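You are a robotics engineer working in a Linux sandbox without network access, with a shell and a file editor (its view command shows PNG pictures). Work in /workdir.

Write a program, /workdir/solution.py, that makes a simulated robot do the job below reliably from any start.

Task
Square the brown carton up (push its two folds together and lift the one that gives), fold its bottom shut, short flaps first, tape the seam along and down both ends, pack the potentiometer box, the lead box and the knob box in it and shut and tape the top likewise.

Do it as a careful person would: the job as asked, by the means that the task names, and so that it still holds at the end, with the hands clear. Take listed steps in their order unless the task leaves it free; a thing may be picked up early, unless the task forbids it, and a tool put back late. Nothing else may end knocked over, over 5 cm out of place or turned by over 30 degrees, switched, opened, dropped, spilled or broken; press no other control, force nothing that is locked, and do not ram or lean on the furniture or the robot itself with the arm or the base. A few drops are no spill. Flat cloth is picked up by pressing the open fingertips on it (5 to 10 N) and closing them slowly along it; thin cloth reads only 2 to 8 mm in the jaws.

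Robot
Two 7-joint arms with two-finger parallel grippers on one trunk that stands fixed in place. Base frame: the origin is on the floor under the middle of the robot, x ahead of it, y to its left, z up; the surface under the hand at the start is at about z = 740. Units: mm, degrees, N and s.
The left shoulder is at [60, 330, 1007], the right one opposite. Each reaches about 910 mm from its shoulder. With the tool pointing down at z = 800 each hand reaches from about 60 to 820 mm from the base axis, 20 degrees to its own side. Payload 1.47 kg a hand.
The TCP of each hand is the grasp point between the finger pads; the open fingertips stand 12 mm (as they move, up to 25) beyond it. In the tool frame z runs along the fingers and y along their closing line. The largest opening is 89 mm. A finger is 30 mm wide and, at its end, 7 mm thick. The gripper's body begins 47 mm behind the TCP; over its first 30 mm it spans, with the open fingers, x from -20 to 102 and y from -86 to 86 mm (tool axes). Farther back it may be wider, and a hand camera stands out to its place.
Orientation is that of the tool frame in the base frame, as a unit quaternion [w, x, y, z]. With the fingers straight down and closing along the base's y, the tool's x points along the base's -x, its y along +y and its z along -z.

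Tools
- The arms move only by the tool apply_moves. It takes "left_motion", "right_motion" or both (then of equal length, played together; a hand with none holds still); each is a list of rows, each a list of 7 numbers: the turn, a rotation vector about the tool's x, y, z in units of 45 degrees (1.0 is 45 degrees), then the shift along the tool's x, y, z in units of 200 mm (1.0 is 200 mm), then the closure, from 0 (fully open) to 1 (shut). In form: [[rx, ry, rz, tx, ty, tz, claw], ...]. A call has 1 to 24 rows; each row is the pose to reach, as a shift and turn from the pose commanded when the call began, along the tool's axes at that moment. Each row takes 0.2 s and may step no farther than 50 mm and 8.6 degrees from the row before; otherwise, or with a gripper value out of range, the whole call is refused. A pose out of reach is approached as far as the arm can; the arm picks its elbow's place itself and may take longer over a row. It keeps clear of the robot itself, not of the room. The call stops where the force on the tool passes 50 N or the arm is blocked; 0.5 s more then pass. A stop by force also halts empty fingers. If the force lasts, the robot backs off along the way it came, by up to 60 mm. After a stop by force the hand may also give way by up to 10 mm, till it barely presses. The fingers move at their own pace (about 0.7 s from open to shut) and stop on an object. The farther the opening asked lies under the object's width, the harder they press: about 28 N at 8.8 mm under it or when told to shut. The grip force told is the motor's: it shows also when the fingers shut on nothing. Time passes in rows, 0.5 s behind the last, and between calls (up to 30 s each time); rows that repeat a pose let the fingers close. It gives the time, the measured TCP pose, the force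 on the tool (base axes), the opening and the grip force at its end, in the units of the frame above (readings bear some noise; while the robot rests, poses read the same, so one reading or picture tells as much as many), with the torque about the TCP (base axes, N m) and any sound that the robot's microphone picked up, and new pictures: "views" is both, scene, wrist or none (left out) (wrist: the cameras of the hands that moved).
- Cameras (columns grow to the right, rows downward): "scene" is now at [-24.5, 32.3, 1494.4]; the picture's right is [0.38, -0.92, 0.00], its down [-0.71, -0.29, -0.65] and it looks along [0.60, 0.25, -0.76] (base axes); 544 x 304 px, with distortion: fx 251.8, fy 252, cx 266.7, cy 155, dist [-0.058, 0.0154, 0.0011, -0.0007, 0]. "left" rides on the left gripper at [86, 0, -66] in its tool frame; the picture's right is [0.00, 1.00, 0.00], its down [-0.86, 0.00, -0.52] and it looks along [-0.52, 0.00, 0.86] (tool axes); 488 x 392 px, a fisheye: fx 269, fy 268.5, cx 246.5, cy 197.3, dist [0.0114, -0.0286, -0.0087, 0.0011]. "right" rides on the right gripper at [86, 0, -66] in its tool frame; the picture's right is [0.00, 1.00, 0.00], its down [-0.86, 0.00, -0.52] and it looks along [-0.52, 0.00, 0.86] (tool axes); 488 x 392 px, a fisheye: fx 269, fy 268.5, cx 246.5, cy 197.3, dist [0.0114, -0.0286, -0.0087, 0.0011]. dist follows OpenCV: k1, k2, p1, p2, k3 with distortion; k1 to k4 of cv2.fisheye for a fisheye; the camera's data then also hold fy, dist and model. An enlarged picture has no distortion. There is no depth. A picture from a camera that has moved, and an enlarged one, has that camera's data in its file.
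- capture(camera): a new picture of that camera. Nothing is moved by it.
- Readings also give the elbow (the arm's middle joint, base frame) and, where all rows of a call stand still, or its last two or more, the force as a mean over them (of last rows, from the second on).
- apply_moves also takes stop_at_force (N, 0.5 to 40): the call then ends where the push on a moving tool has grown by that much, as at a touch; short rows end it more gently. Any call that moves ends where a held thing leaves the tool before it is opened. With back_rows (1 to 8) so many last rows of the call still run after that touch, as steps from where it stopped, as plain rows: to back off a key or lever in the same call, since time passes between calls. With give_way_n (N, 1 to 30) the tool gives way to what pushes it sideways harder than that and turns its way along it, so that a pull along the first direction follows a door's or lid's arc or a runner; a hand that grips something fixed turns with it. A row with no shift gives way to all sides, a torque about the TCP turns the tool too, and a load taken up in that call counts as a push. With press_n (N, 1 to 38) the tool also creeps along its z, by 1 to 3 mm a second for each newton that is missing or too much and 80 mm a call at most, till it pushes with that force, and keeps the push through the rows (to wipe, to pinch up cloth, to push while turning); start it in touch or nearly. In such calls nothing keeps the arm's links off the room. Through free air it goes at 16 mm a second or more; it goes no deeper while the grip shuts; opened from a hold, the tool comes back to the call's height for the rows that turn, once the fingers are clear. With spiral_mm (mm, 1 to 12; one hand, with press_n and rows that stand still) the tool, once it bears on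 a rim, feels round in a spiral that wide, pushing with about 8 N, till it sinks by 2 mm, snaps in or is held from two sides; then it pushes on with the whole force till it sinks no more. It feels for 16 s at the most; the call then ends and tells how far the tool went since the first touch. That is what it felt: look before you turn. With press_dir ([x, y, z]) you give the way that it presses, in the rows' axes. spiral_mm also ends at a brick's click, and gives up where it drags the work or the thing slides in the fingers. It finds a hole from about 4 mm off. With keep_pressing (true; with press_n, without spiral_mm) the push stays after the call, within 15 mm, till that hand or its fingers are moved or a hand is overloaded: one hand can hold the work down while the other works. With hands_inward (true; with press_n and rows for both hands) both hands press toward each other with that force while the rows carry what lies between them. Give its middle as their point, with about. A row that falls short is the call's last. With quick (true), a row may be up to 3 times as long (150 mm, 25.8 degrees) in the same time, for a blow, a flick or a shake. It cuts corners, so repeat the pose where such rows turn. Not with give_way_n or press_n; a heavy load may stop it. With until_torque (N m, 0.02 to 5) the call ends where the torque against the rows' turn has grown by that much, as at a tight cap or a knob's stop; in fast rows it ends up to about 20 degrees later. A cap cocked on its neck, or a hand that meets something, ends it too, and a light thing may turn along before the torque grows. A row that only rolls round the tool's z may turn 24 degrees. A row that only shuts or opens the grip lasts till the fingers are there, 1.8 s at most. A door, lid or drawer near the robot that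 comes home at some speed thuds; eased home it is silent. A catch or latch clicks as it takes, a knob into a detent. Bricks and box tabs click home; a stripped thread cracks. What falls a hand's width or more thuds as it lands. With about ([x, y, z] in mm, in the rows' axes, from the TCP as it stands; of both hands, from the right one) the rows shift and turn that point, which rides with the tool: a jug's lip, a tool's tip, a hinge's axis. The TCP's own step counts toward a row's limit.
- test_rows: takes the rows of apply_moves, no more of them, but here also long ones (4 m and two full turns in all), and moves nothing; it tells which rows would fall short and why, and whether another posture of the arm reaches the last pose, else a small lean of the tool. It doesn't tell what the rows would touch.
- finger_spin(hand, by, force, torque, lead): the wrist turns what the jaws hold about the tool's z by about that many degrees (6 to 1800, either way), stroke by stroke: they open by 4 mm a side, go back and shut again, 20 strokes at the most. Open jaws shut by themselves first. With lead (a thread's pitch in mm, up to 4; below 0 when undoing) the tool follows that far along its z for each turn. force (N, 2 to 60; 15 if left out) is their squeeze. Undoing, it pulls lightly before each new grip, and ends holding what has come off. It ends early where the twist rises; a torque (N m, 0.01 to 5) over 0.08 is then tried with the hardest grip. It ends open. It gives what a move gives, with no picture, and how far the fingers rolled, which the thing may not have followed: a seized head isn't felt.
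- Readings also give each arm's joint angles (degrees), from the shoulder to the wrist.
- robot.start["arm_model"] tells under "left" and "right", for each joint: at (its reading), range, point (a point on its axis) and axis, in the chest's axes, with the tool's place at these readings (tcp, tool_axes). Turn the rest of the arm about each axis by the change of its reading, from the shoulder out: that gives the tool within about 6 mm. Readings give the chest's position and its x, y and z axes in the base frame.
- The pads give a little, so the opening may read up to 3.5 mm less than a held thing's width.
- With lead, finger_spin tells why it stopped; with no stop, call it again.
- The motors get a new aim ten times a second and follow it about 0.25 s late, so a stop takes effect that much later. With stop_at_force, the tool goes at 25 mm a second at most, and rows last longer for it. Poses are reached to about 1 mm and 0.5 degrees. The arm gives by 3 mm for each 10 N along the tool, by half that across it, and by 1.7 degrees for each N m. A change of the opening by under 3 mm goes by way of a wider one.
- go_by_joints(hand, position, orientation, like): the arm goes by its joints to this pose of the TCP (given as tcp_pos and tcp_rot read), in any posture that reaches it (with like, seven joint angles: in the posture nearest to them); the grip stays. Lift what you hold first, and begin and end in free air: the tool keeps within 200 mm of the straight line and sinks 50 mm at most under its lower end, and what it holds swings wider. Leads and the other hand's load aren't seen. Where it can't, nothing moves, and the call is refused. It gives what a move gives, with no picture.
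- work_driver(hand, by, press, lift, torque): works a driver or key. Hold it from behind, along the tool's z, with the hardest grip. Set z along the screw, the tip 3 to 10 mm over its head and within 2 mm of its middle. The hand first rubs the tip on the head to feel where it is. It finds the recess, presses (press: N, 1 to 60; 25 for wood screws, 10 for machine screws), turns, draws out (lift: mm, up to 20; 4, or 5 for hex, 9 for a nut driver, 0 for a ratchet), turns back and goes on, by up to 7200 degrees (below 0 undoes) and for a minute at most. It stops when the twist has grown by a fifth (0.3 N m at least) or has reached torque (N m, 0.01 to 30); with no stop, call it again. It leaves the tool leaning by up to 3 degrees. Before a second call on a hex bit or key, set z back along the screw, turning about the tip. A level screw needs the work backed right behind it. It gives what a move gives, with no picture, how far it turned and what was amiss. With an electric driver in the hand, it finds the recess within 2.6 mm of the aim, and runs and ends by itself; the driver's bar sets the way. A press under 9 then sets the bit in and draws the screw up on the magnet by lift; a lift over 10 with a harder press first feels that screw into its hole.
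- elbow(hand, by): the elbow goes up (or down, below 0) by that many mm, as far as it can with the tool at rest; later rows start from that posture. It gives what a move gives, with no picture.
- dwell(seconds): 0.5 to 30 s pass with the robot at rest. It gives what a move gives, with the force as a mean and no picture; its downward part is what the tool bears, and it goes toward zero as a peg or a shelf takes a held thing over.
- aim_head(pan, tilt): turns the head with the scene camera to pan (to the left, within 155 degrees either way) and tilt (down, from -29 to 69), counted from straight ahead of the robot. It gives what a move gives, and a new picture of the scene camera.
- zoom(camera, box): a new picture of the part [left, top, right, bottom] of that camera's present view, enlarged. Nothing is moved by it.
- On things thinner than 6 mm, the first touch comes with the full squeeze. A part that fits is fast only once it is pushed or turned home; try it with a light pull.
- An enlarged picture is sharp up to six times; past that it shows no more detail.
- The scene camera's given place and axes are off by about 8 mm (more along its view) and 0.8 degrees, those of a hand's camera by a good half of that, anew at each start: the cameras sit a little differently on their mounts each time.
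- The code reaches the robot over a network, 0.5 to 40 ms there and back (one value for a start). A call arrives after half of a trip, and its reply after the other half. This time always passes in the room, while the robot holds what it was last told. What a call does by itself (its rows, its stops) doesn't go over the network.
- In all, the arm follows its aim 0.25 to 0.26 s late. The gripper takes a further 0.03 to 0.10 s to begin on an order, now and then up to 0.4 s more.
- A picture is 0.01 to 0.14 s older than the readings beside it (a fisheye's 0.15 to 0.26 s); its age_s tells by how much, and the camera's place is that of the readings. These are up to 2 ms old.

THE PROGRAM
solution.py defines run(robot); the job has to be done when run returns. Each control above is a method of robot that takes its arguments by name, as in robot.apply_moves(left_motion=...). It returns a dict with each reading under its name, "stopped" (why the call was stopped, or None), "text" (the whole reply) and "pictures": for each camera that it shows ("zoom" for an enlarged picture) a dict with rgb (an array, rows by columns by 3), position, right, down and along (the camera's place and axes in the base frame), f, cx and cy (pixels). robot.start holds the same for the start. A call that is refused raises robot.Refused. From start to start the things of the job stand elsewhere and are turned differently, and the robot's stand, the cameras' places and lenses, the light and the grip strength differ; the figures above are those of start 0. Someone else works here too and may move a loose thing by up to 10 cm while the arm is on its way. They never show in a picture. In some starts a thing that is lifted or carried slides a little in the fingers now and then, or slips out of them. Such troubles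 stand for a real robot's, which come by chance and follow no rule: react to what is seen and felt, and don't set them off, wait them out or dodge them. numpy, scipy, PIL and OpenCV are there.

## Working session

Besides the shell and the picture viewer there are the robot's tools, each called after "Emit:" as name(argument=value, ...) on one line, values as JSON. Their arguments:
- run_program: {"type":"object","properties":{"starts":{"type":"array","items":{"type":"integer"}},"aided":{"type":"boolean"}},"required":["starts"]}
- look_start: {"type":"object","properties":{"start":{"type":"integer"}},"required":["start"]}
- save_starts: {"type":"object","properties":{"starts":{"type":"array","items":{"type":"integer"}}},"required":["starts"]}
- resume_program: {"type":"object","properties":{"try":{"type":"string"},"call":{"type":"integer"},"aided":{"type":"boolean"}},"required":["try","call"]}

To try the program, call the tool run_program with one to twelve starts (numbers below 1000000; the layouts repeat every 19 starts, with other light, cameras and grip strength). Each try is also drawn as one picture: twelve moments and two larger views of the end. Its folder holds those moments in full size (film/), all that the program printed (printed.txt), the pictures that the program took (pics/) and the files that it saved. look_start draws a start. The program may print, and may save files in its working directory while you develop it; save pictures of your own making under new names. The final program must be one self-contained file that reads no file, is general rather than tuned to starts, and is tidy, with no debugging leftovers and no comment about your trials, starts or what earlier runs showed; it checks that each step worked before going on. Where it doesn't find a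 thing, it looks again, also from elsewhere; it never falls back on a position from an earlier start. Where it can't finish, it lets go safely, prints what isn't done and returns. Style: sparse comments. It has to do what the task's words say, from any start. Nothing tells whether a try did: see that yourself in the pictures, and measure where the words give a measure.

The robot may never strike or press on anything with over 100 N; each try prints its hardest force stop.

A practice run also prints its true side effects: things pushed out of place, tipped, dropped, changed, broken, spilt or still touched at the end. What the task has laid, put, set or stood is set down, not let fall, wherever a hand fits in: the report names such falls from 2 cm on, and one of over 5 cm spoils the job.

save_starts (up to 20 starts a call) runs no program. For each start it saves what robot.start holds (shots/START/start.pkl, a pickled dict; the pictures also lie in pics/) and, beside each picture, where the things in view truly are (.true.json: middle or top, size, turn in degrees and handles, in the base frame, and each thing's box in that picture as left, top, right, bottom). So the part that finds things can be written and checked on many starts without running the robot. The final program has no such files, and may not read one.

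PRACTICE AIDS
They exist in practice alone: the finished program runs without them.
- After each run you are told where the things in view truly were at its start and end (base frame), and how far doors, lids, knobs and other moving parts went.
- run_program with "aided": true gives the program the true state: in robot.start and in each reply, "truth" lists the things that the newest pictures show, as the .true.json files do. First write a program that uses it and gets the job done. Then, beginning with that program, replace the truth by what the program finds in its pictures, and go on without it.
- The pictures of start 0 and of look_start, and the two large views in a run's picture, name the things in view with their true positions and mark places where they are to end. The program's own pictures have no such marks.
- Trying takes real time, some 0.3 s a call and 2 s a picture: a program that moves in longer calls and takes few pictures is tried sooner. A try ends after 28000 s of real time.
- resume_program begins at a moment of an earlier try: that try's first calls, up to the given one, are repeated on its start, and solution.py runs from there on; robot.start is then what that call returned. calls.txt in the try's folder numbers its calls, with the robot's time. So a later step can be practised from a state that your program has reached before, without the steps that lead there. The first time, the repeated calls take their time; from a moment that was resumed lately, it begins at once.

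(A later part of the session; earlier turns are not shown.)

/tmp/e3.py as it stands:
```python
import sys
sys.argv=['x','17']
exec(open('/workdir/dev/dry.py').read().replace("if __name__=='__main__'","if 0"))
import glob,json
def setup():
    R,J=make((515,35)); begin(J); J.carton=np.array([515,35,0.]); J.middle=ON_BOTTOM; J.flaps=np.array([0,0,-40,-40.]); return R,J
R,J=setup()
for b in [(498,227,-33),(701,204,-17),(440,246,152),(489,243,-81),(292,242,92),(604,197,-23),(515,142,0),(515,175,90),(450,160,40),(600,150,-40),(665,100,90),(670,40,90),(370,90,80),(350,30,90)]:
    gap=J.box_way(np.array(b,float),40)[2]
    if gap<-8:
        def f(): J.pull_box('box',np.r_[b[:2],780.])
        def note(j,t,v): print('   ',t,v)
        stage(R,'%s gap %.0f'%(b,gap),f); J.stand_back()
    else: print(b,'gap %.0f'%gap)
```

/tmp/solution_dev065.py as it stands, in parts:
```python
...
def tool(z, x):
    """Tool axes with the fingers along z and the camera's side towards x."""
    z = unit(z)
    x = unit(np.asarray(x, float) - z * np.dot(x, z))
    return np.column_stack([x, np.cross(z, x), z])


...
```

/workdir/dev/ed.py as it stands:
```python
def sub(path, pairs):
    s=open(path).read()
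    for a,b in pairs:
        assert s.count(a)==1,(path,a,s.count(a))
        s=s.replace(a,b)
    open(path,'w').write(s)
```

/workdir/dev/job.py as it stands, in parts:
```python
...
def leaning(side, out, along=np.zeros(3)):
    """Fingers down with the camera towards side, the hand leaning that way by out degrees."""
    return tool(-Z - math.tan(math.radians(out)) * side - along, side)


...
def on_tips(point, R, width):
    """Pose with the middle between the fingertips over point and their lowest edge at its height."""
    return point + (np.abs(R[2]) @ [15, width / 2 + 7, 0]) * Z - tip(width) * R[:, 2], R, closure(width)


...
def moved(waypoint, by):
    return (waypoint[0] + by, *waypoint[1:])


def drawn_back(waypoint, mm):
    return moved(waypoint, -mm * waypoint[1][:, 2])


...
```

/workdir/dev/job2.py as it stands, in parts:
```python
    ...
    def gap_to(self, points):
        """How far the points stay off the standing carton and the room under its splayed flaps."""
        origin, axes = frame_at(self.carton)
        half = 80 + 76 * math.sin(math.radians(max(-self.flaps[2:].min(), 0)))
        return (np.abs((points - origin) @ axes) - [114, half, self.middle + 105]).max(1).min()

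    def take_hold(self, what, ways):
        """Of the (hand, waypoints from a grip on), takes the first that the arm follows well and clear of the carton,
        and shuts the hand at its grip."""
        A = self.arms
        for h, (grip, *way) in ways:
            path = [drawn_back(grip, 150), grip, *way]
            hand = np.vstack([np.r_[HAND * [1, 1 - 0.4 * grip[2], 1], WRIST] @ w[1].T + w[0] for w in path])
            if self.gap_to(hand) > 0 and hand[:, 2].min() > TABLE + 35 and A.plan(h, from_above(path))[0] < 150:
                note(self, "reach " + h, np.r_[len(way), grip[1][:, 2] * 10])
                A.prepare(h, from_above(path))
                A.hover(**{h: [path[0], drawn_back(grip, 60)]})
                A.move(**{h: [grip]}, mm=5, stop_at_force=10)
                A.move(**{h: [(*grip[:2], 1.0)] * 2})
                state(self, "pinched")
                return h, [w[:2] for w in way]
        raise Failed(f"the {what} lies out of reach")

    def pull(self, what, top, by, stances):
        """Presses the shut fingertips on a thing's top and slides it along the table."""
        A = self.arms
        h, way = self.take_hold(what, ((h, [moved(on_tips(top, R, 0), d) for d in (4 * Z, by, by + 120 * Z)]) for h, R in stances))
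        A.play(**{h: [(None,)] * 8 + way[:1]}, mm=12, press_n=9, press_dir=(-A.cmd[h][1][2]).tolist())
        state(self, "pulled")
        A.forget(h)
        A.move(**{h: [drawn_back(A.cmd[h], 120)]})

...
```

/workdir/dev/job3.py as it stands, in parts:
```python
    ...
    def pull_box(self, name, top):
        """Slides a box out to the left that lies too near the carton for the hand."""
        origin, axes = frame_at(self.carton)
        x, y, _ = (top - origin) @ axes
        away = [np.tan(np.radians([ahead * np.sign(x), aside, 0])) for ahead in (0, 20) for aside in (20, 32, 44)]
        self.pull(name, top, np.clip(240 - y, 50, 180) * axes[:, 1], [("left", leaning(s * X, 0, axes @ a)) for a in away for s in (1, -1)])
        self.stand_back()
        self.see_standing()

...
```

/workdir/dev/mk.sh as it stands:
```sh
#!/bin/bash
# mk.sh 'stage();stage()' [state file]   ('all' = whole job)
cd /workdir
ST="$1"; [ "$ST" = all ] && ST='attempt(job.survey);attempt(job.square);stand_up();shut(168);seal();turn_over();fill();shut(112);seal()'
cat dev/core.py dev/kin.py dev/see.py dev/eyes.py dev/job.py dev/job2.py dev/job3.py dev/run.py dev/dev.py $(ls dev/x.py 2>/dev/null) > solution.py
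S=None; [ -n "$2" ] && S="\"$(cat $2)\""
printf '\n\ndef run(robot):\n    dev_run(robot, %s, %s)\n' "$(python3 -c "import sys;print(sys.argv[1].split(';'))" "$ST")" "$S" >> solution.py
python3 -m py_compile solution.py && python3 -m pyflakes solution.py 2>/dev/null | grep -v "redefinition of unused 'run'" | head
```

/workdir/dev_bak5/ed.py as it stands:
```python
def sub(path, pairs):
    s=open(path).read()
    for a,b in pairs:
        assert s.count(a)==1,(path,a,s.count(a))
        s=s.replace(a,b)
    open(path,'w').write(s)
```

```bash
cd /workdir/dev; python3 - <<'E'
from ed import sub
sub('job2.py',[
("""    def pull(self, what, top, by, stances):
        \"\"\"Presses the shut fingertips on a thing's top and slides it along the table.\"\"\"
        A = self.arms
        h, way = self.take_hold(what, ((h, [moved(on_tips(top, R, 0), d) for d in (4 * Z, by, by + 120 * Z)]) for h, R in stances))
""","""    def pull(self, what, top, by, stances, kept=1.0):
        \"\"\"Presses the shut fingertips on a thing's top and slides it along the table; the hand keeps that share of its lean.\"\"\"
        A = self.arms

        def sliding(R):
            end = on_tips(top + by, tool(R[:, 2] * [kept, kept, 1], R[:, 0]), 0)
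            return on_tips(top + 4 * Z, R, 0), end, drawn_back(end, 120)
        h, way = self.take_hold(what, ((h, sliding(R)) for h, R in stances))
"""),
("path = [drawn_back(grip, 150), grip, *way]","path = [drawn_back(grip, 110), grip, *way]"),
])
sub('job3.py',[
("""        self.pull(name, top, np.clip(240 - y, 50, 180) * axes[:, 1], [("left", leaning(s * X, 0, axes @ a)) for a in away for s in (1, -1)])
""","""        stances = [("left", leaning(s * X, 0, axes @ a)) for a in away for s in (1, -1)]
        self.pull(name, top + 8 * axes[:, 1], np.clip(225 - y, 40, 180) * axes[:, 1], stances, 0.3)
"""),
])
E
python3 /tmp/e3.py 2>&1 | cut -c1-170
```

```text
(370, 90, 80) gap -54 j4 172
(498, 227, -33) gap -4
(701, 204, -17) gap 14
(440, 246, 152) gap 11
(489, 243, -81) gap -7
(292, 242, 92) gap 46
    reach left [ 2. -0. -3. -9.]
(604, 197, -23) gap -46 wall 438 lim 338 99 miss   0 gap 999 mast 271 low 1055 sink 1080 step  5   17s 8 calls 
    reach left [ 2. -0. -7. -7.]
(515, 142, 0) gap -106 wall 468 lim 338 99 miss   1 gap 999 mast 195 low 1026 sink 1080 step  6   18s 8 calls 
    reach left [ 2. -0. -3. -9.]
(515, 175, 90) gap -69 wall 438 lim 338 99 miss   0 gap 999 mast 226 low 1056 sink 1080 step 10   18s 8 calls 
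    reach left [ 2. -0. -5. -8.]
(450, 160, 40) gap -65 wall 438 lim 338 99 miss   0 gap 999 mast 176 low 1047 sink 1080 step 13   18s 8 calls 
    reach left [ 2. -0. -7. -7.]
(600, 150, -40) gap -79 wall 476 lim 338 99 miss   0 gap 999 mast 206 low 1023 sink 1080 step  5   18s 8 calls 
    reach left [ 2. -0. -3. -9.]
(665, 100, 90) gap -48 wall 441 lim 338 99 miss   0 gap 999 mast 283 low 1048 sink 1080 step  5   19s 8 calls 
    reach left [ 2. -0. -3. -9.]
(670, 40, 90) gap -43 wall 438 lim 338 99 miss   0 gap 323 mast 278 low 1044 sink 1080 step  6   20s 9 calls 
    reach left [ 2.  3. -7. -7.]
(370, 90, 80) gap -54 wall 438 lim 409 99 miss   0 gap 999 mast 190 low 1025 sink 1080 step 12   19s 8 calls 
    reach left [ 2.  3. -3. -9.]
(350, 30, 90) gap -33 wall 438 lim 106 99 miss   0 gap 286 mast 138 low 1019 sink 1080 step 11   20s 9 calls 
```

```bash
cd /workdir/dev; python3 - <<'E'
from ed import sub
sub('job2.py',[
("""        return (np.abs((points - origin) @ axes) - [114, half, self.middle + 105]).max(1).min()
""","""        high = self.middle + 54 + 75 * math.cos(math.radians(np.abs(self.flaps).min()))
        return (np.abs((points - origin) @ axes) - [114, half, high]).max(1).min()
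"""),])
E
python3 /tmp/e3.py 2>&1 | grep -c "out of reach"; cd ..; dev/mk.sh 'attempt(job.survey);attempt(job.square);boxdrops(job);stand_up();shut(168);seal();turn_over();fill();shut(112);seal()'
```

```text
1
```

Emit:
run_program(starts=[0,1,2,3,5,7,9,10,12,14,15,18], aided=true)

```text
start 0: the program ran to its end; ended at 537 s after 371 calls; force stops 0; side effects: pot box was dropped, not set down; potentiometer box was let fall 16 cm into its place; picture: runs/067_start0/film.png
truly, at the start (base frame, mm): brown carton middle [515.0, 99.0, 742.0], turned -76.0 degrees; potentiometer box middle [518.0, 340.0, 760.0], turned -14.0 degrees; brown carton inside top [472.0, 89.0, 818.0], turned -76.0 degrees; lead box middle [495.0, 498.0, 760.0], turned 79.0 degrees; knob box middle [719.0, 398.0, 760.0], turned -140.0 degrees; brown carton back bottom flap middle [464.0, -67.0, 751.0], turned to 0.0 degrees (shut 90.0, open 0.0); brown carton back wall middle [551.0, -47.0, 751.0], turned to 178.0 degrees (shut 90.0, open 0.0); brown carton front bottom flap middle [429.0, 78.0, 742.0], turned to 0.0 degrees (shut 90.0, open 0.0); brown carton left bottom flap middle [425.0, 113.0, 748.0], turned to 0.0 degrees (shut 90.0, open 0.0); brown carton left wall middle [507.0, 133.0, 748.0], turned to 2.0 degrees (shut 90.0, open 0.0); brown carton back top flap middle [637.0, -26.0, 751.0], turned to 0.0 degrees (shut 90.0, open 0.0); brown carton front top flap middle [602.0, 120.0, 742.0], turned to 0.0 degrees (shut 90.0, open 0.0); red tape gun middle [521.0, -255.0, 769.0], turned 25.0 degrees; brown carton left top flap middle [590.0, 153.0, 748.0], turned to 0.0 degrees (shut 90.0, open 0.0); carton leaflet middle [835.0, -7.0, 873.0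], turned -97.0 degrees
truly, at the end (base frame, mm): brown carton middle [518.0, -53.0, 792.0], turned 179.0 degrees; potentiometer box middle [496.0, 207.0, 797.0], turned 167.0 degrees; brown carton inside top [520.0, 24.0, 748.0], turned 179.0 degrees; lead box middle [495.0, 498.0, 760.0], turned 79.0 degrees; knob box middle [719.0, 398.0, 760.0], turned -140.0 degrees; brown carton back top flap middle [515.0, 126.0, 872.0], turned to -41.3 degrees (shut 90.0, open 0.0); brown carton front top flap middle [518.0, -78.0, 872.0], turned to -40.8 degrees (shut 90.0, open 0.0); brown carton right top flap middle [405.0, 26.0, 877.0], turned to 0.0 degrees (shut 90.0, open 0.0)
truly, parts that move: brown carton back bottom flap turns from 90 (shut) to 0 (open) degrees: 0 at the start, 0 to 90.3 on the way, 90 at the end; brown carton back wall turns from 90 (shut) to 0 (open) degrees: 178 at the start, 45 to 178 on the way, 92.6 at the end; brown carton front bottom flap turns from 90 (shut) to 0 (open) degrees: 0 at the start, 0 to 90.3 on the way, 90.1 at the end; brown carton left bottom flap turns from 90 (shut) to 0 (open) degrees: 0 at the start, 0 to 156.3 on the way, 89.8 at the end; brown carton left wall turns from 90 (shut) to 0 (open) degrees: 2 at the start, 2 to 135 on the way, 87.4 at the end; brown carton back top flap turns from 90 (shut) to 0 (open) degrees: 0 at the start, -71.7 to 0.9 on the way, -41.3 at the end; brown carton front top flap turns from 90 (shut) to 0 (open) degrees: 0 at the start, -71.2 to 1 on the way, -40.8 at the end; brown carton left top flap turns from 90 (shut) to 0 (open) degrees: 0 at the start, 0 to 0 on the way, 0 at the end
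Trouble: the potentiometer box can't be seen as expected
Trouble: the potentiometer box can't be seen as expected
Trouble: the potentiometer box can't be seen as expected
Trouble: the potentiometer box can't be seen as expected
FAILED ['File "solution.py", line 1547, in pack', 'File "solution.py", line 1882, in gripping', 'File "solution.py", line 1510, in grip_box', 'File "s

start 1: the program ran to its end; ended at 394 s after 239 calls; force stops 0; side effects: tape gun on the floor; picture: runs/067_start1/film.png
truly, at the start (base frame, mm): potentiometer box middle [474.0, 269.0, 760.0], turned -62.0 degrees; brown carton inside top [489.0, 66.0, 818.0], turned -101.0 degrees; lead box middle [701.0, 204.0, 760.0], turned -17.0 degrees; knob box middle [679.0, 357.0, 760.0], turned -95.0 degrees; brown carton back bottom flap middle [418.0, -73.0, 751.0], turned to 0.0 degrees (shut 90.0, open 0.0); brown carton back wall middle [505.0, -90.0, 751.0], turned to 178.0 degrees (shut 90.0, open 0.0); brown carton front bottom flap middle [446.0, 74.0, 742.0], turned to 0.0 degrees (shut 90.0, open 0.0); brown carton left bottom flap middle [456.0, 108.0, 748.0], turned to 0.0 degrees (shut 90.0, open 0.0); brown carton left wall middle [539.0, 92.0, 748.0], turned to 2.0 degrees (shut 90.0, open 0.0); brown carton back top flap middle [593.0, -106.0, 751.0], turned to 0.0 degrees (shut 90.0, open 0.0); brown carton front top flap middle [620.0, 41.0, 742.0], turned to 0.0 degrees (shut 90.0, open 0.0); brown carton left top flap middle [623.0, 76.0, 748.0], turned to 0.0 degrees (shut 90.0, open 0.0); red tape gun middle [547.0, -374.0, 769.0], turned 10.0 degrees
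truly, at the end (base frame, mm): brown carton middle [510.0, -46.0, 866.0], turned 2.0 degrees; potentiometer box middle [474.0, 269.0, 760.0], turned -62.0 degrees; brown carton inside top [507.0, 30.0, 911.0], turned 2.0 degrees; lead box middle [701.0, 204.0, 760.0], turned -17.0 degrees; knob box middle [679.0, 357.0, 760.0], turned -95.0 degrees; brown carton back bottom flap middle [512.0, 69.0, 917.0], turned to 90.2 degrees (shut 90.0, open 0.0); brown carton back wall middle [510.0, 107.0, 866.0], turned to 92.6 degrees (shut 90.0, open 0.0); brown carton left bottom flap middle [437.0, 26.0, 911.0], turned to 93.3 degrees (shut 90.0, open 0.0); brown carton front bottom flap middle [509.0, -8.0, 917.0], turned to 90.4 degrees (shut 90.0, open 0.0); brown carton right bottom flap middle [584.0, 35.0, 907.0], turned to 99.8 degrees (shut 90.0, open 0.0); brown carton left wall middle [399.0, 26.0, 866.0], turned to 87.4 degrees (shut 90.0, open 0.0)
truly, parts that move: brown carton back bottom flap turns from 90 (shut) to 0 (open) degrees: 0 at the start, 0 to 90.6 on the way, 90.2 at the end; brown carton back wall turns from 90 (shut) to 0 (open) degrees: 178 at the start, 45 to 178 on the way, 92.6 at the end; brown carton front bottom flap turns from 90 (shut) to 0 (open) degrees: 0 at the start, 0 to 90.4 on the way, 90.4 at the end; brown carton left bottom flap turns from 90 (shut) to 0 (open) degrees: 0 at the start, 0 to 161.6 on the way, 93.3 at the end; brown carton left wall turns from 90 (shut) to 0 (open) degrees: 2 at the start, 2 to 135 on the way, 87.4 at the end; brown carton back top flap turns from 90 (shut) to 0 (open) degrees: 0 at the start, -0.1 to 2.2 on the way, 1.1 at the end; brown carton front top flap turns from 90 (shut) to 0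 (open) degrees: 0 at the start, -1.5 to 0.5 on the way, 0.3 at the end; brown carton left top flap turns from 90 (shut) to 0 (open) degrees: 0 at the start, 0 to 0 on the way, -0 at the end
Trouble: the tape gun can't be seen
Trouble: the tape gun can't be seen
Trouble: the tape gun can't be seen
FAILED ['File "solution.py", line 777, in attempt', 'File "solution.py", line 771, in attempt', 'File "solution.py", line 1166, in tidy_gun', 'File "s

start 2: the program ran to its end; ended at 691 s after 374 calls; force stops 0; side effects: none; picture: runs/067_start2/film.png
truly, at the start (base frame, mm): brown carton middle [488.0, 153.0, 742.0], turned -86.0 degrees; potentiometer box middle [382.0, 337.0, 760.0], turned 104.0 degrees; brown carton inside top [444.0, 150.0, 818.0], turned -86.0 degrees; lead box middle [595.0, 304.0, 760.0], turned -1.0 degrees; knob box middle [603.0, 405.0, 760.0], turned 16.0 degrees; brown carton back bottom flap middle [409.0, -2.0, 751.0], turned to 0.0 degrees (shut 90.0, open 0.0); brown carton back wall middle [498.0, 4.0, 751.0], turned to 178.0 degrees (shut 90.0, open 0.0); brown carton front bottom flap middle [400.0, 147.0, 742.0], turned to 0.0 degrees (shut 90.0, open 0.0); brown carton left bottom flap middle [401.0, 183.0, 748.0], turned to 0.0 degrees (shut 90.0, open 0.0); brown carton left wall middle [486.0, 188.0, 748.0], turned to 2.0 degrees (shut 90.0, open 0.0); brown carton back top flap middle [587.0, 10.0, 751.0], turned to 0.0 degrees (shut 90.0, open 0.0); brown carton front top flap middle [577.0, 159.0, 742.0], turned to 0.0 degrees (shut 90.0, open 0.0); brown carton left top flap middle [571.0, 194.0, 748.0], turned to 0.0 degrees (shut 90.0, open 0.0)
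truly, at the end (base frame, mm): brown carton middle [606.0, -45.0, 866.0], turned 12.0 degrees; potentiometer box middle [382.0, 337.0, 760.0], turned 104.0 degrees; brown carton inside top [590.0, 30.0, 911.0], turned 12.0 degrees; lead box middle [595.0, 304.0, 760.0], turned -1.0 degrees; knob box middle [603.0, 405.0, 760.0], turned 16.0 degrees; brown carton back bottom flap middle [589.0, 69.0, 917.0], turned to 90.2 degrees (shut 90.0, open 0.0); brown carton left bottom flap middle [521.0, 15.0, 911.0], turned to 93.8 degrees (shut 90.0, open 0.0); brown carton back wall middle [581.0, 107.0, 866.0], turned to 92.6 degrees (shut 90.0, open 0.0); brown carton front bottom flap middle [598.0, -8.0, 917.0], turned to 90.4 degrees (shut 90.0, open 0.0); brown carton right bottom flap middle [666.0, 47.0, 907.0], turned to 99.7 degrees (shut 90.0, open 0.0); brown carton left wall middle [484.0, 9.0, 866.0], turned to 87.4 degrees (shut 90.0, open 0.0)
truly, parts that move: brown carton back bottom flap turns from 90 (shut) to 0 (open) degrees: 0 at the start, 0 to 90.6 on the way, 90.2 at the end; brown carton back wall turns from 90 (shut) to 0 (open) degrees: 178 at the start, 45 to 178 on the way, 92.6 at the end; brown carton front bottom flap turns from 90 (shut) to 0 (open) degrees: 0 at the start, 0 to 90.4 on the way, 90.4 at the end; brown carton left bottom flap turns from 90 (shut) to 0 (open) degrees: 0 at the start, 0 to 162 on the way, 93.8 at the end; brown carton left wall turns from 90 (shut) to 0 (open) degrees: 2 at the start, 2 to 135 on the way, 87.4 at the end; brown carton back top flap turns from 90 (shut) to 0 (open) degrees: 0 at the start, -0.4 to 1.1 on the way, 0.8 at the end; brown carton front top flap turns from 90 (shut) to 0 (open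) degrees: 0 at the start, -0.9 to 1 on the way, 0.8 at the end; brown carton left top flap turns from 90 (shut) to 0 (open) degrees: 0 at the start, 0 to 0 on the way, -0 at the end
Trouble: a move was stopped: stopped in row 11 (right hand): the held thing left the tool; the commanded pose is now the measured one
FAILED ['File "solution.py", line 771, in attempt', 'File "solution.py", line 1428, in tape', 'File "solution.py", line 1421, in lay_tape', 'File "sol

start 3: the program ran to its end; ended at 895 s after 510 calls; force stops 0; side effects: none; picture: runs/067_start3/film.png
truly, at the start (base frame, mm): brown carton middle [418.0, 37.0, 742.0], turned -90.0 degrees; potentiometer box middle [280.0, 212.0, 760.0], turned 80.0 degrees; brown carton inside top [373.0, 37.0, 818.0], turned -90.0 degrees; lead box middle [473.0, 255.0, 760.0], turned 47.0 degrees; knob box middle [639.0, 287.0, 760.0], turned -114.0 degrees; brown carton left top flap middle [503.0, 73.0, 748.0], turned to 0.0 degrees (shut 90.0, open 0.0); brown carton front top flap middle [507.0, 37.0, 742.0], turned to 0.0 degrees (shut 90.0, open 0.0); brown carton left wall middle [418.0, 73.0, 748.0], turned to 2.0 degrees (shut 90.0, open 0.0); brown carton back top flap middle [507.0, -113.0, 751.0], turned to 0.0 degrees (shut 90.0, open 0.0); brown carton back wall middle [418.0, -112.0, 751.0], turned to 178.0 degrees (shut 90.0, open 0.0); brown carton left bottom flap middle [333.0, 73.0, 748.0], turned to 0.0 degrees (shut 90.0, open 0.0); brown carton front bottom flap middle [329.0, 37.0, 742.0], turned to 0.0 degrees (shut 90.0, open 0.0); brown carton back bottom flap middle [329.0, -112.0, 751.0], turned to 0.0 degrees (shut 90.0, open 0.0); carton leaflet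 middle [797.0, -38.0, 873.0], turned -90.0 degrees; red tape gun middle [447.0, -374.0, 769.0], turned 10.0 degrees
truly, at the end (base frame, mm): brown carton middle [511.0, -41.0, 792.0], turned 178.0 degrees; brown carton back top flap middle [508.0, 75.0, 843.0], turned to 89.8 degrees (shut 90.0, open 0.0); brown carton right top flap middle [436.0, 39.0, 839.0], turned to 89.7 degrees (shut 90.0, open 0.0)
truly, parts that move: brown carton left top flap turns from 90 (shut) to 0 (open) degrees: 0 at the start, -1.1 to 103.3 on the way, 89.7 at the end; brown carton front top flap turns from 90 (shut) to 0 (open) degrees: 0 at the start, -72.1 to 90.1 on the way, 90 at the end; brown carton left wall turns from 90 (shut) to 0 (open) degrees: 2 at the start, 2 to 135 on the way, 87.5 at the end; brown carton back top flap turns from 90 (shut) to 0 (open) degrees: 0 at the start, -72.4 to 90 on the way, 89.8 at the end; brown carton back wall turns from 90 (shut) to 0 (open) degrees: 178 at the start, 45 to 178 on the way, 92.5 at the end; brown carton left bottom flap turns from 90 (shut) to 0 (open) degrees: 0 at the start, 0 to 158.9 on the way, 89.7 at the end; brown carton front bottom flap turns from 90 (shut) to 0 (open) degrees: 0 at the start, 0 to 90.4 on the way, 90 at the end; brown carton back bottom flap turns from 90 (shut) to 0 (open) degrees: 0 at the start, 0 to 90.5 on the way, 90 at the end
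== end: call 510 t=895

start 5: the program ran to its end; ended at 560 s after 366 calls; force stops 0; side effects: none; picture: runs/067_start5/film.png
truly, at the start (base frame, mm): potentiometer box middle [399.0, 385.0, 760.0], turned -99.0 degrees; brown carton inside top [513.0, 53.0, 818.0], turned -108.0 degrees; lead box middle [393.0, 209.0, 760.0], turned 16.0 degrees; knob box middle [561.0, 241.0, 760.0], turned -44.0 degrees; brown carton back bottom flap middle [424.0, -75.0, 751.0], turned to 0.0 degrees (shut 90.0, open 0.0); brown carton back wall middle [508.0, -103.0, 751.0], turned to 178.0 degrees (shut 90.0, open 0.0); brown carton back top flap middle [593.0, -131.0, 751.0], turned to 0.0 degrees (shut 90.0, open 0.0); brown carton front bottom flap middle [471.0, 67.0, 742.0], turned to 0.0 degrees (shut 90.0, open 0.0); brown carton left bottom flap middle [486.0, 99.0, 748.0], turned to 0.0 degrees (shut 90.0, open 0.0); brown carton left wall middle [567.0, 72.0, 748.0], turned to 2.0 degrees (shut 90.0, open 0.0); brown carton front top flap middle [640.0, 11.0, 742.0], turned to 0.0 degrees (shut 90.0, open 0.0); brown carton left top flap middle [647.0, 45.0, 748.0], turned to 0.0 degrees (shut 90.0, open 0.0); red tape gun middle [487.0, -413.0, 769.0], turned 10.0 degrees; carton leaflet middle [841.0, -24.0, 873.0], turned -85.0 degrees
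truly, at the end (base frame, mm): brown carton middle [489.0, -47.0, 853.0], turned 95.0 degrees; potentiometer box middle [399.0, 385.0, 760.0], turned -99.0 degrees; lead box middle [393.0, 209.0, 760.0], turned 16.0 degrees; knob box middle [561.0, 241.0, 760.0], turned -44.0 degrees; brown carton left wall middle [482.0, 24.0, 965.0], turned to 87.4 degrees (shut 90.0, open 0.0); brown carton left top flap middle [398.0, 17.0, 965.0], turned to -0.0 degrees (shut 90.0, open 0.0); brown carton left bottom flap middle [528.0, 29.0, 927.0], turned to 91.4 degrees (shut 90.0, open 0.0); brown carton back wall middle [475.0, 106.0, 854.0], turned to 92.6 degrees (shut 90.0, open 0.0); brown carton back top flap middle [387.0, 98.0, 854.0], turned to 0.2 degrees (shut 90.0, open 0.0); brown carton back bottom flap middle [529.0, 72.0, 852.0], turned to 90.2 degrees (shut 90.0, open 0.0); brown carton front top flap middle [400.0, -55.0, 853.0], turned to 0.6 degrees (shut 90.0, open 0.0)
truly, parts that move: brown carton back bottom flap turns from 90 (shut) to 0 (open) degrees: 0 at the start, 0 to 90.6 on the way, 90.2 at the end; brown carton back wall turns from 90 (shut) to 0 (open) degrees: 178 at the start, 45 to 178 on the way, 92.6 at the end; brown carton back top flap turns from 90 (shut) to 0 (open) degrees: 0 at the start, -0.2 to 3.5 on the way, 0.2 at the end; brown carton front bottom flap turns from 90 (shut) to 0 (open) degrees: 0 at the start, 0 to 90.4 on the way, 90.3 at the end; brown carton left bottom flap turns from 90 (shut) to 0 (open) degrees: 0 at the start, 0 to 160.8 on the way, 91.4 at the end; brown carton left wall turns from 90 (shut) to 0 (open) degrees: 2 at the start, 2 to 135 on the way, 87.4 at the end; brown carton front top flap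 turns from 90 (shut) to 0 (open) degrees: 0 at the start, -1.3 to 1.1 on the way, 0.6 at the end; brown carton left top flap turns from 90 (shut) to 0 (open) degrees: 0 at the start, 0 to 0 on the way, -0 at the end
Trouble: the tape can't be seen all along the seam and down both ends
Trouble: a move was stopped: stopped in row 9 (left hand): the arm was blocked (hand on something outside); the commanded pose is now the measured one
Trouble: the carton can't be seen as expected
Trouble: the carton can't be seen as expected
FAILED ['File "solution.py", line 771, in attempt', 'File "solution.py", line 1032, in tip_over', 'File "solution.py", line 814, in see_carton', 'File

start 7: the program ran to its end; ended at 1691 s after 945 calls; force stops 0; side effects: lead box was dropped, not set down; lead box was let fall 20 cm into its place; picture: runs/067_start7/film.png
truly, at the start (base frame, mm): brown carton middle [387.0, 84.0, 742.0], turned -53.0 degrees; potentiometer box middle [322.0, 373.0, 760.0], turned 36.0 degrees; brown carton inside top [352.0, 57.0, 818.0], turned -53.0 degrees; lead box middle [499.0, 290.0, 760.0], turned 115.0 degrees; knob box middle [621.0, 297.0, 760.0], turned -51.0 degrees; brown carton back top flap middle [549.0, 19.0, 751.0], turned to 0.0 degrees (shut 90.0, open 0.0); brown carton back wall middle [478.0, -35.0, 751.0], turned to 178.0 degrees (shut 90.0, open 0.0); carton leaflet middle [762.0, -34.0, 873.0], turned -106.0 degrees; brown carton back bottom flap middle [408.0, -89.0, 751.0], turned to 0.0 degrees (shut 90.0, open 0.0); brown carton front top flap middle [458.0, 138.0, 742.0], turned to 0.0 degrees (shut 90.0, open 0.0); brown carton left top flap middle [434.0, 164.0, 748.0], turned to 0.0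 degrees (shut 90.0, open 0.0); brown carton left wall middle [366.0, 112.0, 748.0], turned to 2.0 degrees (shut 90.0, open 0.0); brown carton front bottom flap middle [317.0, 30.0, 742.0], turned to 0.0 degrees (shut 90.0, open 0.0); brown carton left bottom flap middle [299.0, 61.0, 748.0], turned to 0.0 degrees (shut 90.0, open 0.0)
truly, at the end (base frame, mm): brown carton middle [494.0, -42.0, 792.0], turned 179.0 degrees; brown carton back top flap middle [490.0, 73.0, 843.0], turned to 89.9 degrees (shut 90.0, open 0.0); brown carton right top flap middle [419.0, 38.0, 839.0], turned to 89.7 degrees (shut 90.0, open 0.0)
truly, parts that move: brown carton back top flap turns from 90 (shut) to 0 (open) degrees: 0 at the start, -73.1 to 90.1 on the way, 89.9 at the end; brown carton back wall turns from 90 (shut) to 0 (open) degrees: 178 at the start, 45 to 178 on the way, 92.6 at the end; brown carton back bottom flap turns from 90 (shut) to 0 (open) degrees: 0 at the start, 0 to 90.6 on the way, 90 at the end; brown carton front top flap turns from 90 (shut) to 0 (open) degrees: 0 at the start, -72.6 to 90.1 on the way, 90 at the end; brown carton left top flap turns from 90 (shut) to 0 (open) degrees: 0 at the start, -0.7 to 103.7 on the way, 89.7 at the end; brown carton left wall turns from 90 (shut) to 0 (open) degrees: 2 at the start, 2 to 135 on the way, 87.4 at the end; brown carton front bottom flap turns from 90 (shut) to 0 (open) degrees: 0 at the start, 0 to 90.4 on the way, 90 at the end; brown carton left bottom flap turns from 90 (shut) to 0 (open) degrees: 0 at the start, 0 to 161.1 on the way, 89.7 at the end
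Trouble: the tape gun isn't back in its place
Trouble: the tape gun isn't back in its place
Trouble: the tape gun isn't back in its place
FAILED ['File "solution.py", line 1449, in seal', 'File "solution.py", line 777, in attempt', 'File "solution.py", line 771, in attempt', 'File "solut

start 9: the program ran to its end; ended at 937 s after 558 calls; force stops 0; side effects: tape gun on the floor; picture: runs/067_start9/film.png
truly, at the start (base frame, mm): brown carton middle [593.0, 0.0, 742.0], turned -87.0 degrees; potentiometer box middle [491.0, 197.0, 760.0], turned -95.0 degrees; brown carton inside top [548.0, -2.0, 818.0], turned -87.0 degrees; lead box middle [598.0, 328.0, 760.0], turned -76.0 degrees; knob box middle [718.0, 244.0, 760.0], turned -130.0 degrees; brown carton back bottom flap middle [511.0, -154.0, 751.0], turned to 0.0 degrees (shut 90.0, open 0.0); brown carton front bottom flap middle [504.0, -4.0, 742.0], turned to 0.0 degrees (shut 90.0, open 0.0); brown carton left bottom flap middle [506.0, 31.0, 748.0], turned to 0.0 degrees (shut 90.0, open 0.0); brown carton back wall middle [600.0, -150.0, 751.0], turned to 178.0 degrees (shut 90.0, open 0.0); brown carton left wall middle [591.0, 35.0, 748.0], turned to 2.0 degrees (shut 90.0, open 0.0); brown carton back top flap middle [688.0, -146.0, 751.0], turned to 0.0 degrees (shut 90.0, open 0.0); brown carton front top flap middle [682.0, 4.0, 742.0], turned to 0.0 degrees (shut 90.0, open 0.0); brown carton left top flap middle [676.0, 39.0, 748.0], turned to 0.0 degrees (shut 90.0, open 0.0); red tape gun middle [591.0, -337.0, 769.0], turned 24.0 degrees
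truly, at the end (base frame, mm): brown carton middle [514.0, -50.0, 792.0], turned 177.0 degrees; brown carton back top flap middle [514.0, 66.0, 844.0], turned to 89.0 degrees (shut 90.0, open 0.0); brown carton right top flap middle [441.0, 33.0, 839.0], turned to 89.7 degrees (shut 90.0, open 0.0)
truly, parts that move: brown carton back bottom flap turns from 90 (shut) to 0 (open) degrees: 0 at the start, 0 to 90.6 on the way, 90 at the end; brown carton front bottom flap turns from 90 (shut) to 0 (open) degrees: 0 at the start, 0 to 90.4 on the way, 90 at the end; brown carton left bottom flap turns from 90 (shut) to 0 (open) degrees: 0 at the start, 0 to 162.4 on the way, 89.7 at the end; brown carton back wall turns from 90 (shut) to 0 (open) degrees: 178 at the start, 45 to 178 on the way, 92.6 at the end; brown carton left wall turns from 90 (shut) to 0 (open) degrees: 2 at the start, 2 to 135 on the way, 87.4 at the end; brown carton back top flap turns from 90 (shut) to 0 (open) degrees: 0 at the start, -71.6 to 89.1 on the way, 89 at the end; brown carton front top flap turns from 90 (shut) to 0 (open) degrees: 0 at the start, -69.5 to 89.3 on the way, 89.2 at the end; brown carton left top flap turns from 90 (shut) to 0 (open) degrees: 0 at the start, -0.8 to 101.6 on the way, 89.7 at the end
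Trouble: the tape gun can't be seen
Trouble: the tape gun can't be seen
Trouble: the tape gun can't be seen
FAILED ['File "solution.py", line 777, in attempt', 'File "solution.py", line 771, in attempt', 'File "solution.py", line 1166, in tidy_gun', 'File "s

start 10: the program ran to its end; ended at 1112 s after 645 calls; force stops 0; side effects: none; picture: runs/067_start10/film.png
truly, at the start (base frame, mm): brown carton middle [618.0, 37.0, 742.0], turned -90.0 degrees; potentiometer box middle [498.0, 227.0, 760.0], turned -33.0 degrees; brown carton inside top [573.0, 37.0, 818.0], turned -90.0 degrees; lead box middle [629.0, 357.0, 760.0], turned -179.0 degrees; knob box middle [728.0, 223.0, 760.0], turned -123.0 degrees; brown carton back bottom flap middle [529.0, -112.0, 751.0], turned to 0.0 degrees (shut 90.0, open 0.0); brown carton back wall middle [618.0, -112.0, 751.0], turned to 178.0 degrees (shut 90.0, open 0.0); brown carton front bottom flap middle [529.0, 37.0, 742.0], turned to 0.0 degrees (shut 90.0, open 0.0); brown carton left bottom flap middle [533.0, 73.0, 748.0], turned to 0.0 degrees (shut 90.0, open 0.0); brown carton left wall middle [618.0, 73.0, 748.0], turned to 2.0 degrees (shut 90.0, open 0.0); brown carton back top flap middle [707.0, -112.0, 751.0], turned to 0.0 degrees (shut 90.0, open 0.0); brown carton front top flap middle [707.0, 37.0, 742.0], turned to 0.0 degrees (shut 90.0, open 0.0); brown carton left top flap middle [703.0, 73.0, 748.0], turned to 0.0 degrees (shut 90.0, open 0.0); red tape gun middle [647.0, -374.0, 769.0], turned 10.0 degrees
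truly, at the end (base frame, mm): brown carton middle [508.0, -51.0, 866.0], turned 0.0 degrees; potentiometer box middle [498.0, 227.0, 760.0], turned -33.0 degrees; brown carton inside top [508.0, 26.0, 911.0], turned 0.0 degrees; lead box middle [629.0, 357.0, 760.0], turned -179.0 degrees; knob box middle [728.0, 223.0, 760.0], turned -123.0 degrees; brown carton back bottom flap middle [515.0, 64.0, 917.0], turned to 90.1 degrees (shut 90.0, open 0.0); brown carton left bottom flap middle [438.0, 24.0, 911.0], turned to 93.8 degrees (shut 90.0, open 0.0); brown carton back wall middle [515.0, 103.0, 866.0], turned to 92.6 degrees (shut 90.0, open 0.0); brown carton front bottom flap middle [508.0, -13.0, 917.0], turned to 90.4 degrees (shut 90.0, open 0.0); brown carton right bottom flap middle [586.0, 27.0, 907.0], turned to 99.3 degrees (shut 90.0, open 0.0); brown carton left wall middle [400.0, 26.0, 866.0], turned to 87.4 degrees (shut 90.0, open 0.0)
truly, parts that move: brown carton back bottom flap turns from 90 (shut) to 0 (open) degrees: 0 at the start, 0 to 90.6 on the way, 90.1 at the end; brown carton back wall turns from 90 (shut) to 0 (open) degrees: 178 at the start, 45 to 178 on the way, 92.6 at the end; brown carton front bottom flap turns from 90 (shut) to 0 (open) degrees: 0 at the start, 0 to 90.4 on the way, 90.4 at the end; brown carton left bottom flap turns from 90 (shut) to 0 (open) degrees: 0 at the start, 0 to 162.2 on the way, 93.8 at the end; brown carton left wall turns from 90 (shut) to 0 (open) degrees: 2 at the start, 2 to 135 on the way, 87.4 at the end; brown carton back top flap turns from 90 (shut) to 0 (open) degrees: 0 at the start, -0.4 to 1.1 on the way, 0.4 at the end; brown carton front top flap turns from 90 (shut) to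 0 (open) degrees: 0 at the start, -1.4 to 1.4 on the way, 1 at the end; brown carton left top flap turns from 90 (shut) to 0 (open) degrees: 0 at the start, 0 to 0 on the way, 0 at the end
Trouble: the roller doesn't meet the carton
Trouble: the roller doesn't meet the carton
Trouble: the roller doesn't meet the carton
Trouble: the roller doesn't meet the carton
Trouble: the roller doesn't meet the carton
Trouble: the roller doesn't meet the carton
FAILED ['File "solution.py", line 771, in attempt', 'File "solution.py", line 1428, in tape', 'File "solution.py", line 1414, in lay_tape', 'File "sol

start 12: the program ran to its end; ended at 642 s after 399 calls; force stops 0; side effects: none; picture: runs/067_start12/film.png
truly, at the start (base frame, mm): brown carton middle [571.0, 145.0, 742.0], turned -91.0 degrees; potentiometer box middle [525.0, 340.0, 760.0], turned -23.0 degrees; brown carton inside top [526.0, 146.0, 818.0], turned -91.0 degrees; lead box middle [640.0, 471.0, 760.0], turned -4.0 degrees; knob box middle [768.0, 386.0, 760.0], turned -93.0 degrees; brown carton back bottom flap middle [480.0, -3.0, 751.0], turned to 0.0 degrees (shut 90.0, open 0.0); brown carton back wall middle [569.0, -5.0, 751.0], turned to 178.0 degrees (shut 90.0, open 0.0); brown carton back top flap middle [657.0, -6.0, 751.0], turned to 0.0 degrees (shut 90.0, open 0.0); brown carton front bottom flap middle [482.0, 147.0, 742.0], turned to 0.0 degrees (shut 90.0, open 0.0); brown carton left bottom flap middle [487.0, 182.0, 748.0], turned to 0.0 degrees (shut 90.0, open 0.0); brown carton left wall middle [571.0, 180.0, 748.0], turned to 2.0 degrees (shut 90.0, open 0.0); brown carton front top flap middle [660.0, 144.0, 742.0], turned to 0.0 degrees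 (shut 90.0, open 0.0); brown carton left top flap middle [656.0, 179.0, 748.0], turned to 0.0 degrees (shut 90.0, open 0.0); red tape gun middle [537.0, -296.0, 769.0], turned 36.0 degrees; carton leaflet middle [878.0, 49.0, 873.0], turned -97.0 degrees
truly, at the end (base frame, mm): brown carton middle [515.0, -47.0, 792.0], turned 180.0 degrees; potentiometer box middle [550.0, 32.0, 767.0], turned -90.0 degrees; brown carton inside top [516.0, 30.0, 748.0], turned 180.0 degrees; lead box middle [480.0, 27.0, 767.0], turned -90.0 degrees; knob box middle [745.0, 449.0, 760.0], turned -92.0 degrees; brown carton back top flap middle [510.0, 132.0, 872.0], turned to -42.1 degrees (shut 90.0, open 0.0); brown carton left top flap middle [624.0, 29.0, 877.0], turned to 0.0 degrees (shut 90.0, open 0.0); carton leaflet middle [878.0, 49.0, 873.0], turned -97.0 degrees; brown carton back wall middle [510.0, 107.0, 793.0], turned to 92.6 degrees (shut 90.0, open 0.0); brown carton left wall middle [624.0, 30.0, 793.0], turned to 87.4 degrees (shut 90.0, open 0.0)
truly, parts that move: brown carton back bottom flap turns from 90 (shut) to 0 (open) degrees: 0 at the start, 0 to 90 on the way, 89.9 at the end; brown carton back wall turns from 90 (shut) to 0 (open) degrees: 178 at the start, 45 to 178 on the way, 92.6 at the end; brown carton back top flap turns from 90 (shut) to 0 (open) degrees: 0 at the start, -73 to 2.3 on the way, -42.1 at the end; brown carton front bottom flap turns from 90 (shut) to 0 (open) degrees: 0 at the start, 0 to 90.4 on the way, 90.2 at the end; brown carton left bottom flap turns from 90 (shut) to 0 (open) degrees: 0 at the start, 0 to 161.2 on the way, 89.8 at the end; brown carton left wall turns from 90 (shut) to 0 (open) degrees: 2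 at the start, 2 to 135 on the way, 87.4 at the end; brown carton front top flap turns from 90 (shut) to 0 (open) degrees: 0 at the start, -71.2 to 0.2 on the way, -40.9 at the end; brown carton left top flap turns from 90 (shut) to 0 (open) degrees: 0 at the start, 0 to 0 on the way, 0 at the end
Trouble: left hand out of reach, approached as far as the arm can: row 1 (row 1: the arm is stretched; short by 7.0 mm and 0.0 degrees)
Trouble: left hand out of reach, approached as far as the arm can: row 3 (row 3: the arm is stretched; short by 6.0 mm and 0.0 degrees)
Trouble: left hand out of reach, approached as far as the arm can: row 2 (row 2: the arm is stretched; short by 6.0 mm and 0.0 degrees)
Trouble: left hand out of reach, approached as far as the arm can: row 2 (row 2: the arm is stretched; short by 6.0 mm and 0.0 degrees)
Trouble: right hand out of reach, approached as far as the arm can: row 1 (row 1: the arm is stretched; short by 4.0 mm and 0.0 degrees)
FAILED ['File "solution.py", line 787, in withdraw', 'File "solution.py", line 196, in shift', 'File "solution.py", line 187, in move', 'File "solutio

start 14: the program ran to its end; ended at 894 s after 544 calls; force stops 0; side effects: none; picture: runs/067_start14/film.png
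truly, at the start (base frame, mm): brown carton middle [382.0, 128.0, 742.0], turned -98.0 degrees; potentiometer box middle [325.0, 390.0, 760.0], turned 173.0 degrees; brown carton inside top [338.0, 134.0, 818.0], turned -98.0 degrees; lead box middle [537.0, 288.0, 760.0], turned -113.0 degrees; knob box middle [616.0, 444.0, 760.0], turned 120.0 degrees; brown carton back top flap middle [449.0, -33.0, 751.0], turned to 0.0 degrees (shut 90.0, open 0.0); brown carton front top flap middle [470.0, 115.0, 742.0], turned to 0.0 degrees (shut 90.0, open 0.0); brown carton left top flap middle [471.0, 150.0, 748.0], turned to 0.0 degrees (shut 90.0, open 0.0); brown carton back wall middle [361.0, -21.0, 751.0], turned to 178.0 degrees (shut 90.0, open 0.0); brown carton left wall middle [387.0, 163.0, 748.0], turned to 2.0 degrees (shut 90.0, open 0.0); brown carton back bottom flap middle [273.0, -8.0, 751.0], turned to 0.0 degrees (shut 90.0, open 0.0); brown carton front bottom flap middle [294.0, 140.0, 742.0], turned to 0.0 degrees (shut 90.0, open 0.0); brown carton left bottom flap middle [303.0, 175.0, 748.0], turned to 0.0 degrees (shut 90.0, open 0.0); carton leaflet middle [779.0, 100.0, 873.0], turned -99.0 degrees
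truly, at the end (base frame, mm): brown carton middle [490.0, -38.0, 792.0], turned -180.0 degrees; brown carton back top flap middle [483.0, 77.0, 843.0], turned to 89.7 degrees (shut 90.0, open 0.0); brown carton right top flap middle [413.0, 39.0, 839.0], turned to 89.7 degrees (shut 90.0, open 0.0)
truly, parts that move: brown carton back top flap turns from 90 (shut) to 0 (open) degrees: 0 at the start, -72.4 to 90 on the way, 89.7 at the end; brown carton front top flap turns from 90 (shut) to 0 (open) degrees: 0 at the start, -71.2 to 90.1 on the way, 90 at the end; brown carton left top flap turns from 90 (shut) to 0 (open) degrees: 0 at the start, 0 to 106.2 on the way, 89.7 at the end; brown carton back wall turns from 90 (shut) to 0 (open) degrees: 178 at the start, 45 to 178 on the way, 92.4 at the end; brown carton left wall turns from 90 (shut) to 0 (open) degrees: 2 at the start, 2 to 135 on the way, 87.6 at the end; brown carton back bottom flap turns from 90 (shut) to 0 (open) degrees: 0 at the start, 0 to 90.5 on the way, 90 at the end; brown carton front bottom flap turns from 90 (shut) to 0 (open) degrees: 0 at the start, 0 to 90.4 on the way, 90 at the end; brown carton left bottom flap turns from 90 (shut) to 0 (open) degrees: 0 at the start, 0 to 158.9 on the way, 89.7 at the end
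== end: call 544 t=894

start 15: the program ran to its end; ended at 650 s after 413 calls; force stops 4, the hardest at 50 N; side effects: pot box was dropped, not set down; potentiometer box was let fall 15 cm into its place; picture: runs/067_start15/film.png
truly, at the start (base frame, mm): brown carton middle [442.0, -21.0, 742.0], turned -106.0 degrees; potentiometer box middle [440.0, 246.0, 760.0], turned 152.0 degrees; brown carton inside top [399.0, -9.0, 818.0], turned -106.0 degrees; lead box middle [659.0, 374.0, 760.0], turned 166.0 degrees; knob box middle [675.0, 253.0, 760.0], turned 17.0 degrees; brown carton left wall middle [452.0, 12.0, 748.0], turned to 2.0 degrees (shut 90.0, open 0.0); brown carton left top flap middle [533.0, -11.0, 748.0], turned to 0.0 degrees (shut 90.0, open 0.0); brown carton front top flap middle [527.0, -46.0, 742.0], turned to 0.0 degrees (shut 90.0, open 0.0); brown carton left bottom flap middle [370.0, 36.0, 748.0], turned to 0.0 degrees (shut 90.0, open 0.0); brown carton front bottom flap middle [356.0, 4.0, 742.0], turned to 0.0 degrees (shut 90.0, open 0.0); brown carton back wall middle [400.0, -165.0, 751.0], turned to 178.0 degrees (shut 90.0, open 0.0); brown carton back top flap middle [485.0, -190.0, 751.0], turned to 0.0 degrees (shut 90.0, open 0.0); brown carton back bottom flap middle [315.0, -140.0, 751.0], turned to 0.0 degrees (shut 90.0, open 0.0); carton leaflet middle [825.0, -30.0, 873.0], turned -78.0 degrees; red tape gun middle [527.0, -421.0, 769.0], turned 20.0 degrees
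truly, at the end (base frame, mm): brown carton middle [517.0, -43.0, 792.0], turned 179.0 degrees; potentiometer box middle [531.0, -3.0, 806.0], turned -104.0 degrees; lead box middle [638.0, 438.0, 760.0], turned 165.0 degrees; knob box middle [675.0, 253.0, 760.0], turned 17.0 degrees; brown carton back top flap middle [513.0, 136.0, 872.0], turned to -41.2 degrees (shut 90.0, open 0.0); brown carton front top flap middle [517.0, -67.0, 873.0], turned to -38.7 degrees (shut 90.0, open 0.0); brown carton right top flap middle [403.0, 35.0, 877.0], turned to 0.3 degrees (shut 90.0, open 0.0)
truly, parts that move: brown carton left wall turns from 90 (shut) to 0 (open) degrees: 2 at the start, 2 to 135 on the way, 87.5 at the end; brown carton left top flap turns from 90 (shut) to 0 (open) degrees: 0 at the start, 0 to 0 on the way, -0 at the end; brown carton front top flap turns from 90 (shut) to 0 (open) degrees: 0 at the start, -69.3 to 1.9 on the way, -38.7 at the end; brown carton left bottom flap turns from 90 (shut) to 0 (open) degrees: 0 at the start, 0 to 161.6 on the way, 89.9 at the end; brown carton front bottom flap turns from 90 (shut) to 0 (open) degrees: 0 at the start, 0 to 90.4 on the way, 90.2 at the end; brown carton back wall turns from 90 (shut) to 0 (open) degrees: 178 at the start, 45 to 178 on the way, 92.5 at the end; brown carton back top flap turns from 90 (shut) to 0 (open) degrees: 0 at the start, -72.2 to 1 on the way, -41.2 at the end; brown carton back bottom flap turns from 90 (shut) to 0 (open) degrees: 0 at the start, 0 to 90.6 on the way, 89.9 at the end
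Trouble: a move was stopped: stopped in row 3 (left hand): the force on the tool changed by as much as was asked; the commanded pose now lies on the r
Trouble: a move was stopped: stopped in row 6 (left hand): the force on the tool passed its limit at 50 N (the readings are from after the stop); the 
Trouble: a move was stopped: stopped in row 6 (left hand): the force on the tool passed its limit at 50 N (the readings are from after the stop); the 
Trouble: a move was stopped: stopped in row 6 (left hand): the force on the tool passed its limit at 50 N (the readings are from after the stop); the 
Trouble: a move was stopped: stopped in row 5 (left hand): the force on the tool passed its limit at 50 N (the readings are from after the stop); the 
FAILED ['File "solution.py", line 1882, in gripping', 'File "solution.py", line 1520, in grip_box', 'File "solution.py", line 192, in hover', 'File "s

start 18: the program ran to its end; ended at 906 s after 528 calls; force stops 0; side effects: none; picture: runs/067_start18/film.png
truly, at the start (base frame, mm): brown carton middle [576.0, 62.0, 742.0], turned -87.0 degrees; potentiometer box middle [616.0, 397.0, 760.0], turned 94.0 degrees; brown carton inside top [531.0, 60.0, 818.0], turned -87.0 degrees; lead box middle [715.0, 262.0, 760.0], turned 34.0 degrees; knob box middle [782.0, 390.0, 760.0], turned -137.0 degrees; brown carton back bottom flap middle [494.0, -92.0, 751.0], turned to 0.0 degrees (shut 90.0, open 0.0); brown carton front bottom flap middle [487.0, 57.0, 742.0], turned to 0.0 degrees (shut 90.0, open 0.0); brown carton back wall middle [583.0, -88.0, 751.0], turned to 178.0 degrees (shut 90.0, open 0.0); brown carton left bottom flap middle [489.0, 93.0, 748.0], turned to 0.0 degrees (shut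 90.0, open 0.0); brown carton left wall middle [574.0, 97.0, 748.0], turned to 2.0 degrees (shut 90.0, open 0.0); brown carton back top flap middle [672.0, -83.0, 751.0], turned to 0.0 degrees (shut 90.0, open 0.0); brown carton front top flap middle [664.0, 66.0, 742.0], turned to 0.0 degrees (shut 90.0, open 0.0); brown carton left top flap middle [659.0, 101.0, 748.0], turned to 0.0 degrees (shut 90.0, open 0.0)
truly, at the end (base frame, mm): brown carton middle [518.0, -44.0, 792.0], turned 177.0 degrees; brown carton back top flap middle [518.0, 72.0, 843.0], turned to 89.8 degrees (shut 90.0, open 0.0); brown carton right top flap middle [446.0, 39.0, 839.0], turned to 89.7 degrees (shut 90.0, open 0.0)
truly, parts that move: brown carton back bottom flap turns from 90 (shut) to 0 (open) degrees: 0 at the start, 0 to 90.1 on the way, 90 at the end; brown carton front bottom flap turns from 90 (shut) to 0 (open) degrees: 0 at the start, 0 to 90.4 on the way, 90 at the end; brown carton back wall turns from 90 (shut) to 0 (open) degrees: 178 at the start, 45 to 178 on the way, 92.6 at the end; brown carton left bottom flap turns from 90 (shut) to 0 (open) degrees: 0 at the start, 0 to 162.3 on the way, 89.7 at the end; brown carton left wall turns from 90 (shut) to 0 (open) degrees: 2 at the start, 2 to 135 on the way, 87.4 at the end; brown carton back top flap turns from 90 (shut) to 0 (open) degrees: 0 at the start, -72 to 90 on the way, 89.8 at the end; brown carton front top flap turns from 90 (shut) to 0 (open) degrees: 0 at the start, -71.7 to 90.1 on the way, 90 at the end; brown carton left top flap turns from 90 (shut) to 0 (open) degrees: 0 at the start, -0.2 to 103.2 on the way, 89.7 at the end
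Trouble: the potentiometer box can't be seen as expected
== end: call 528 t=905
```

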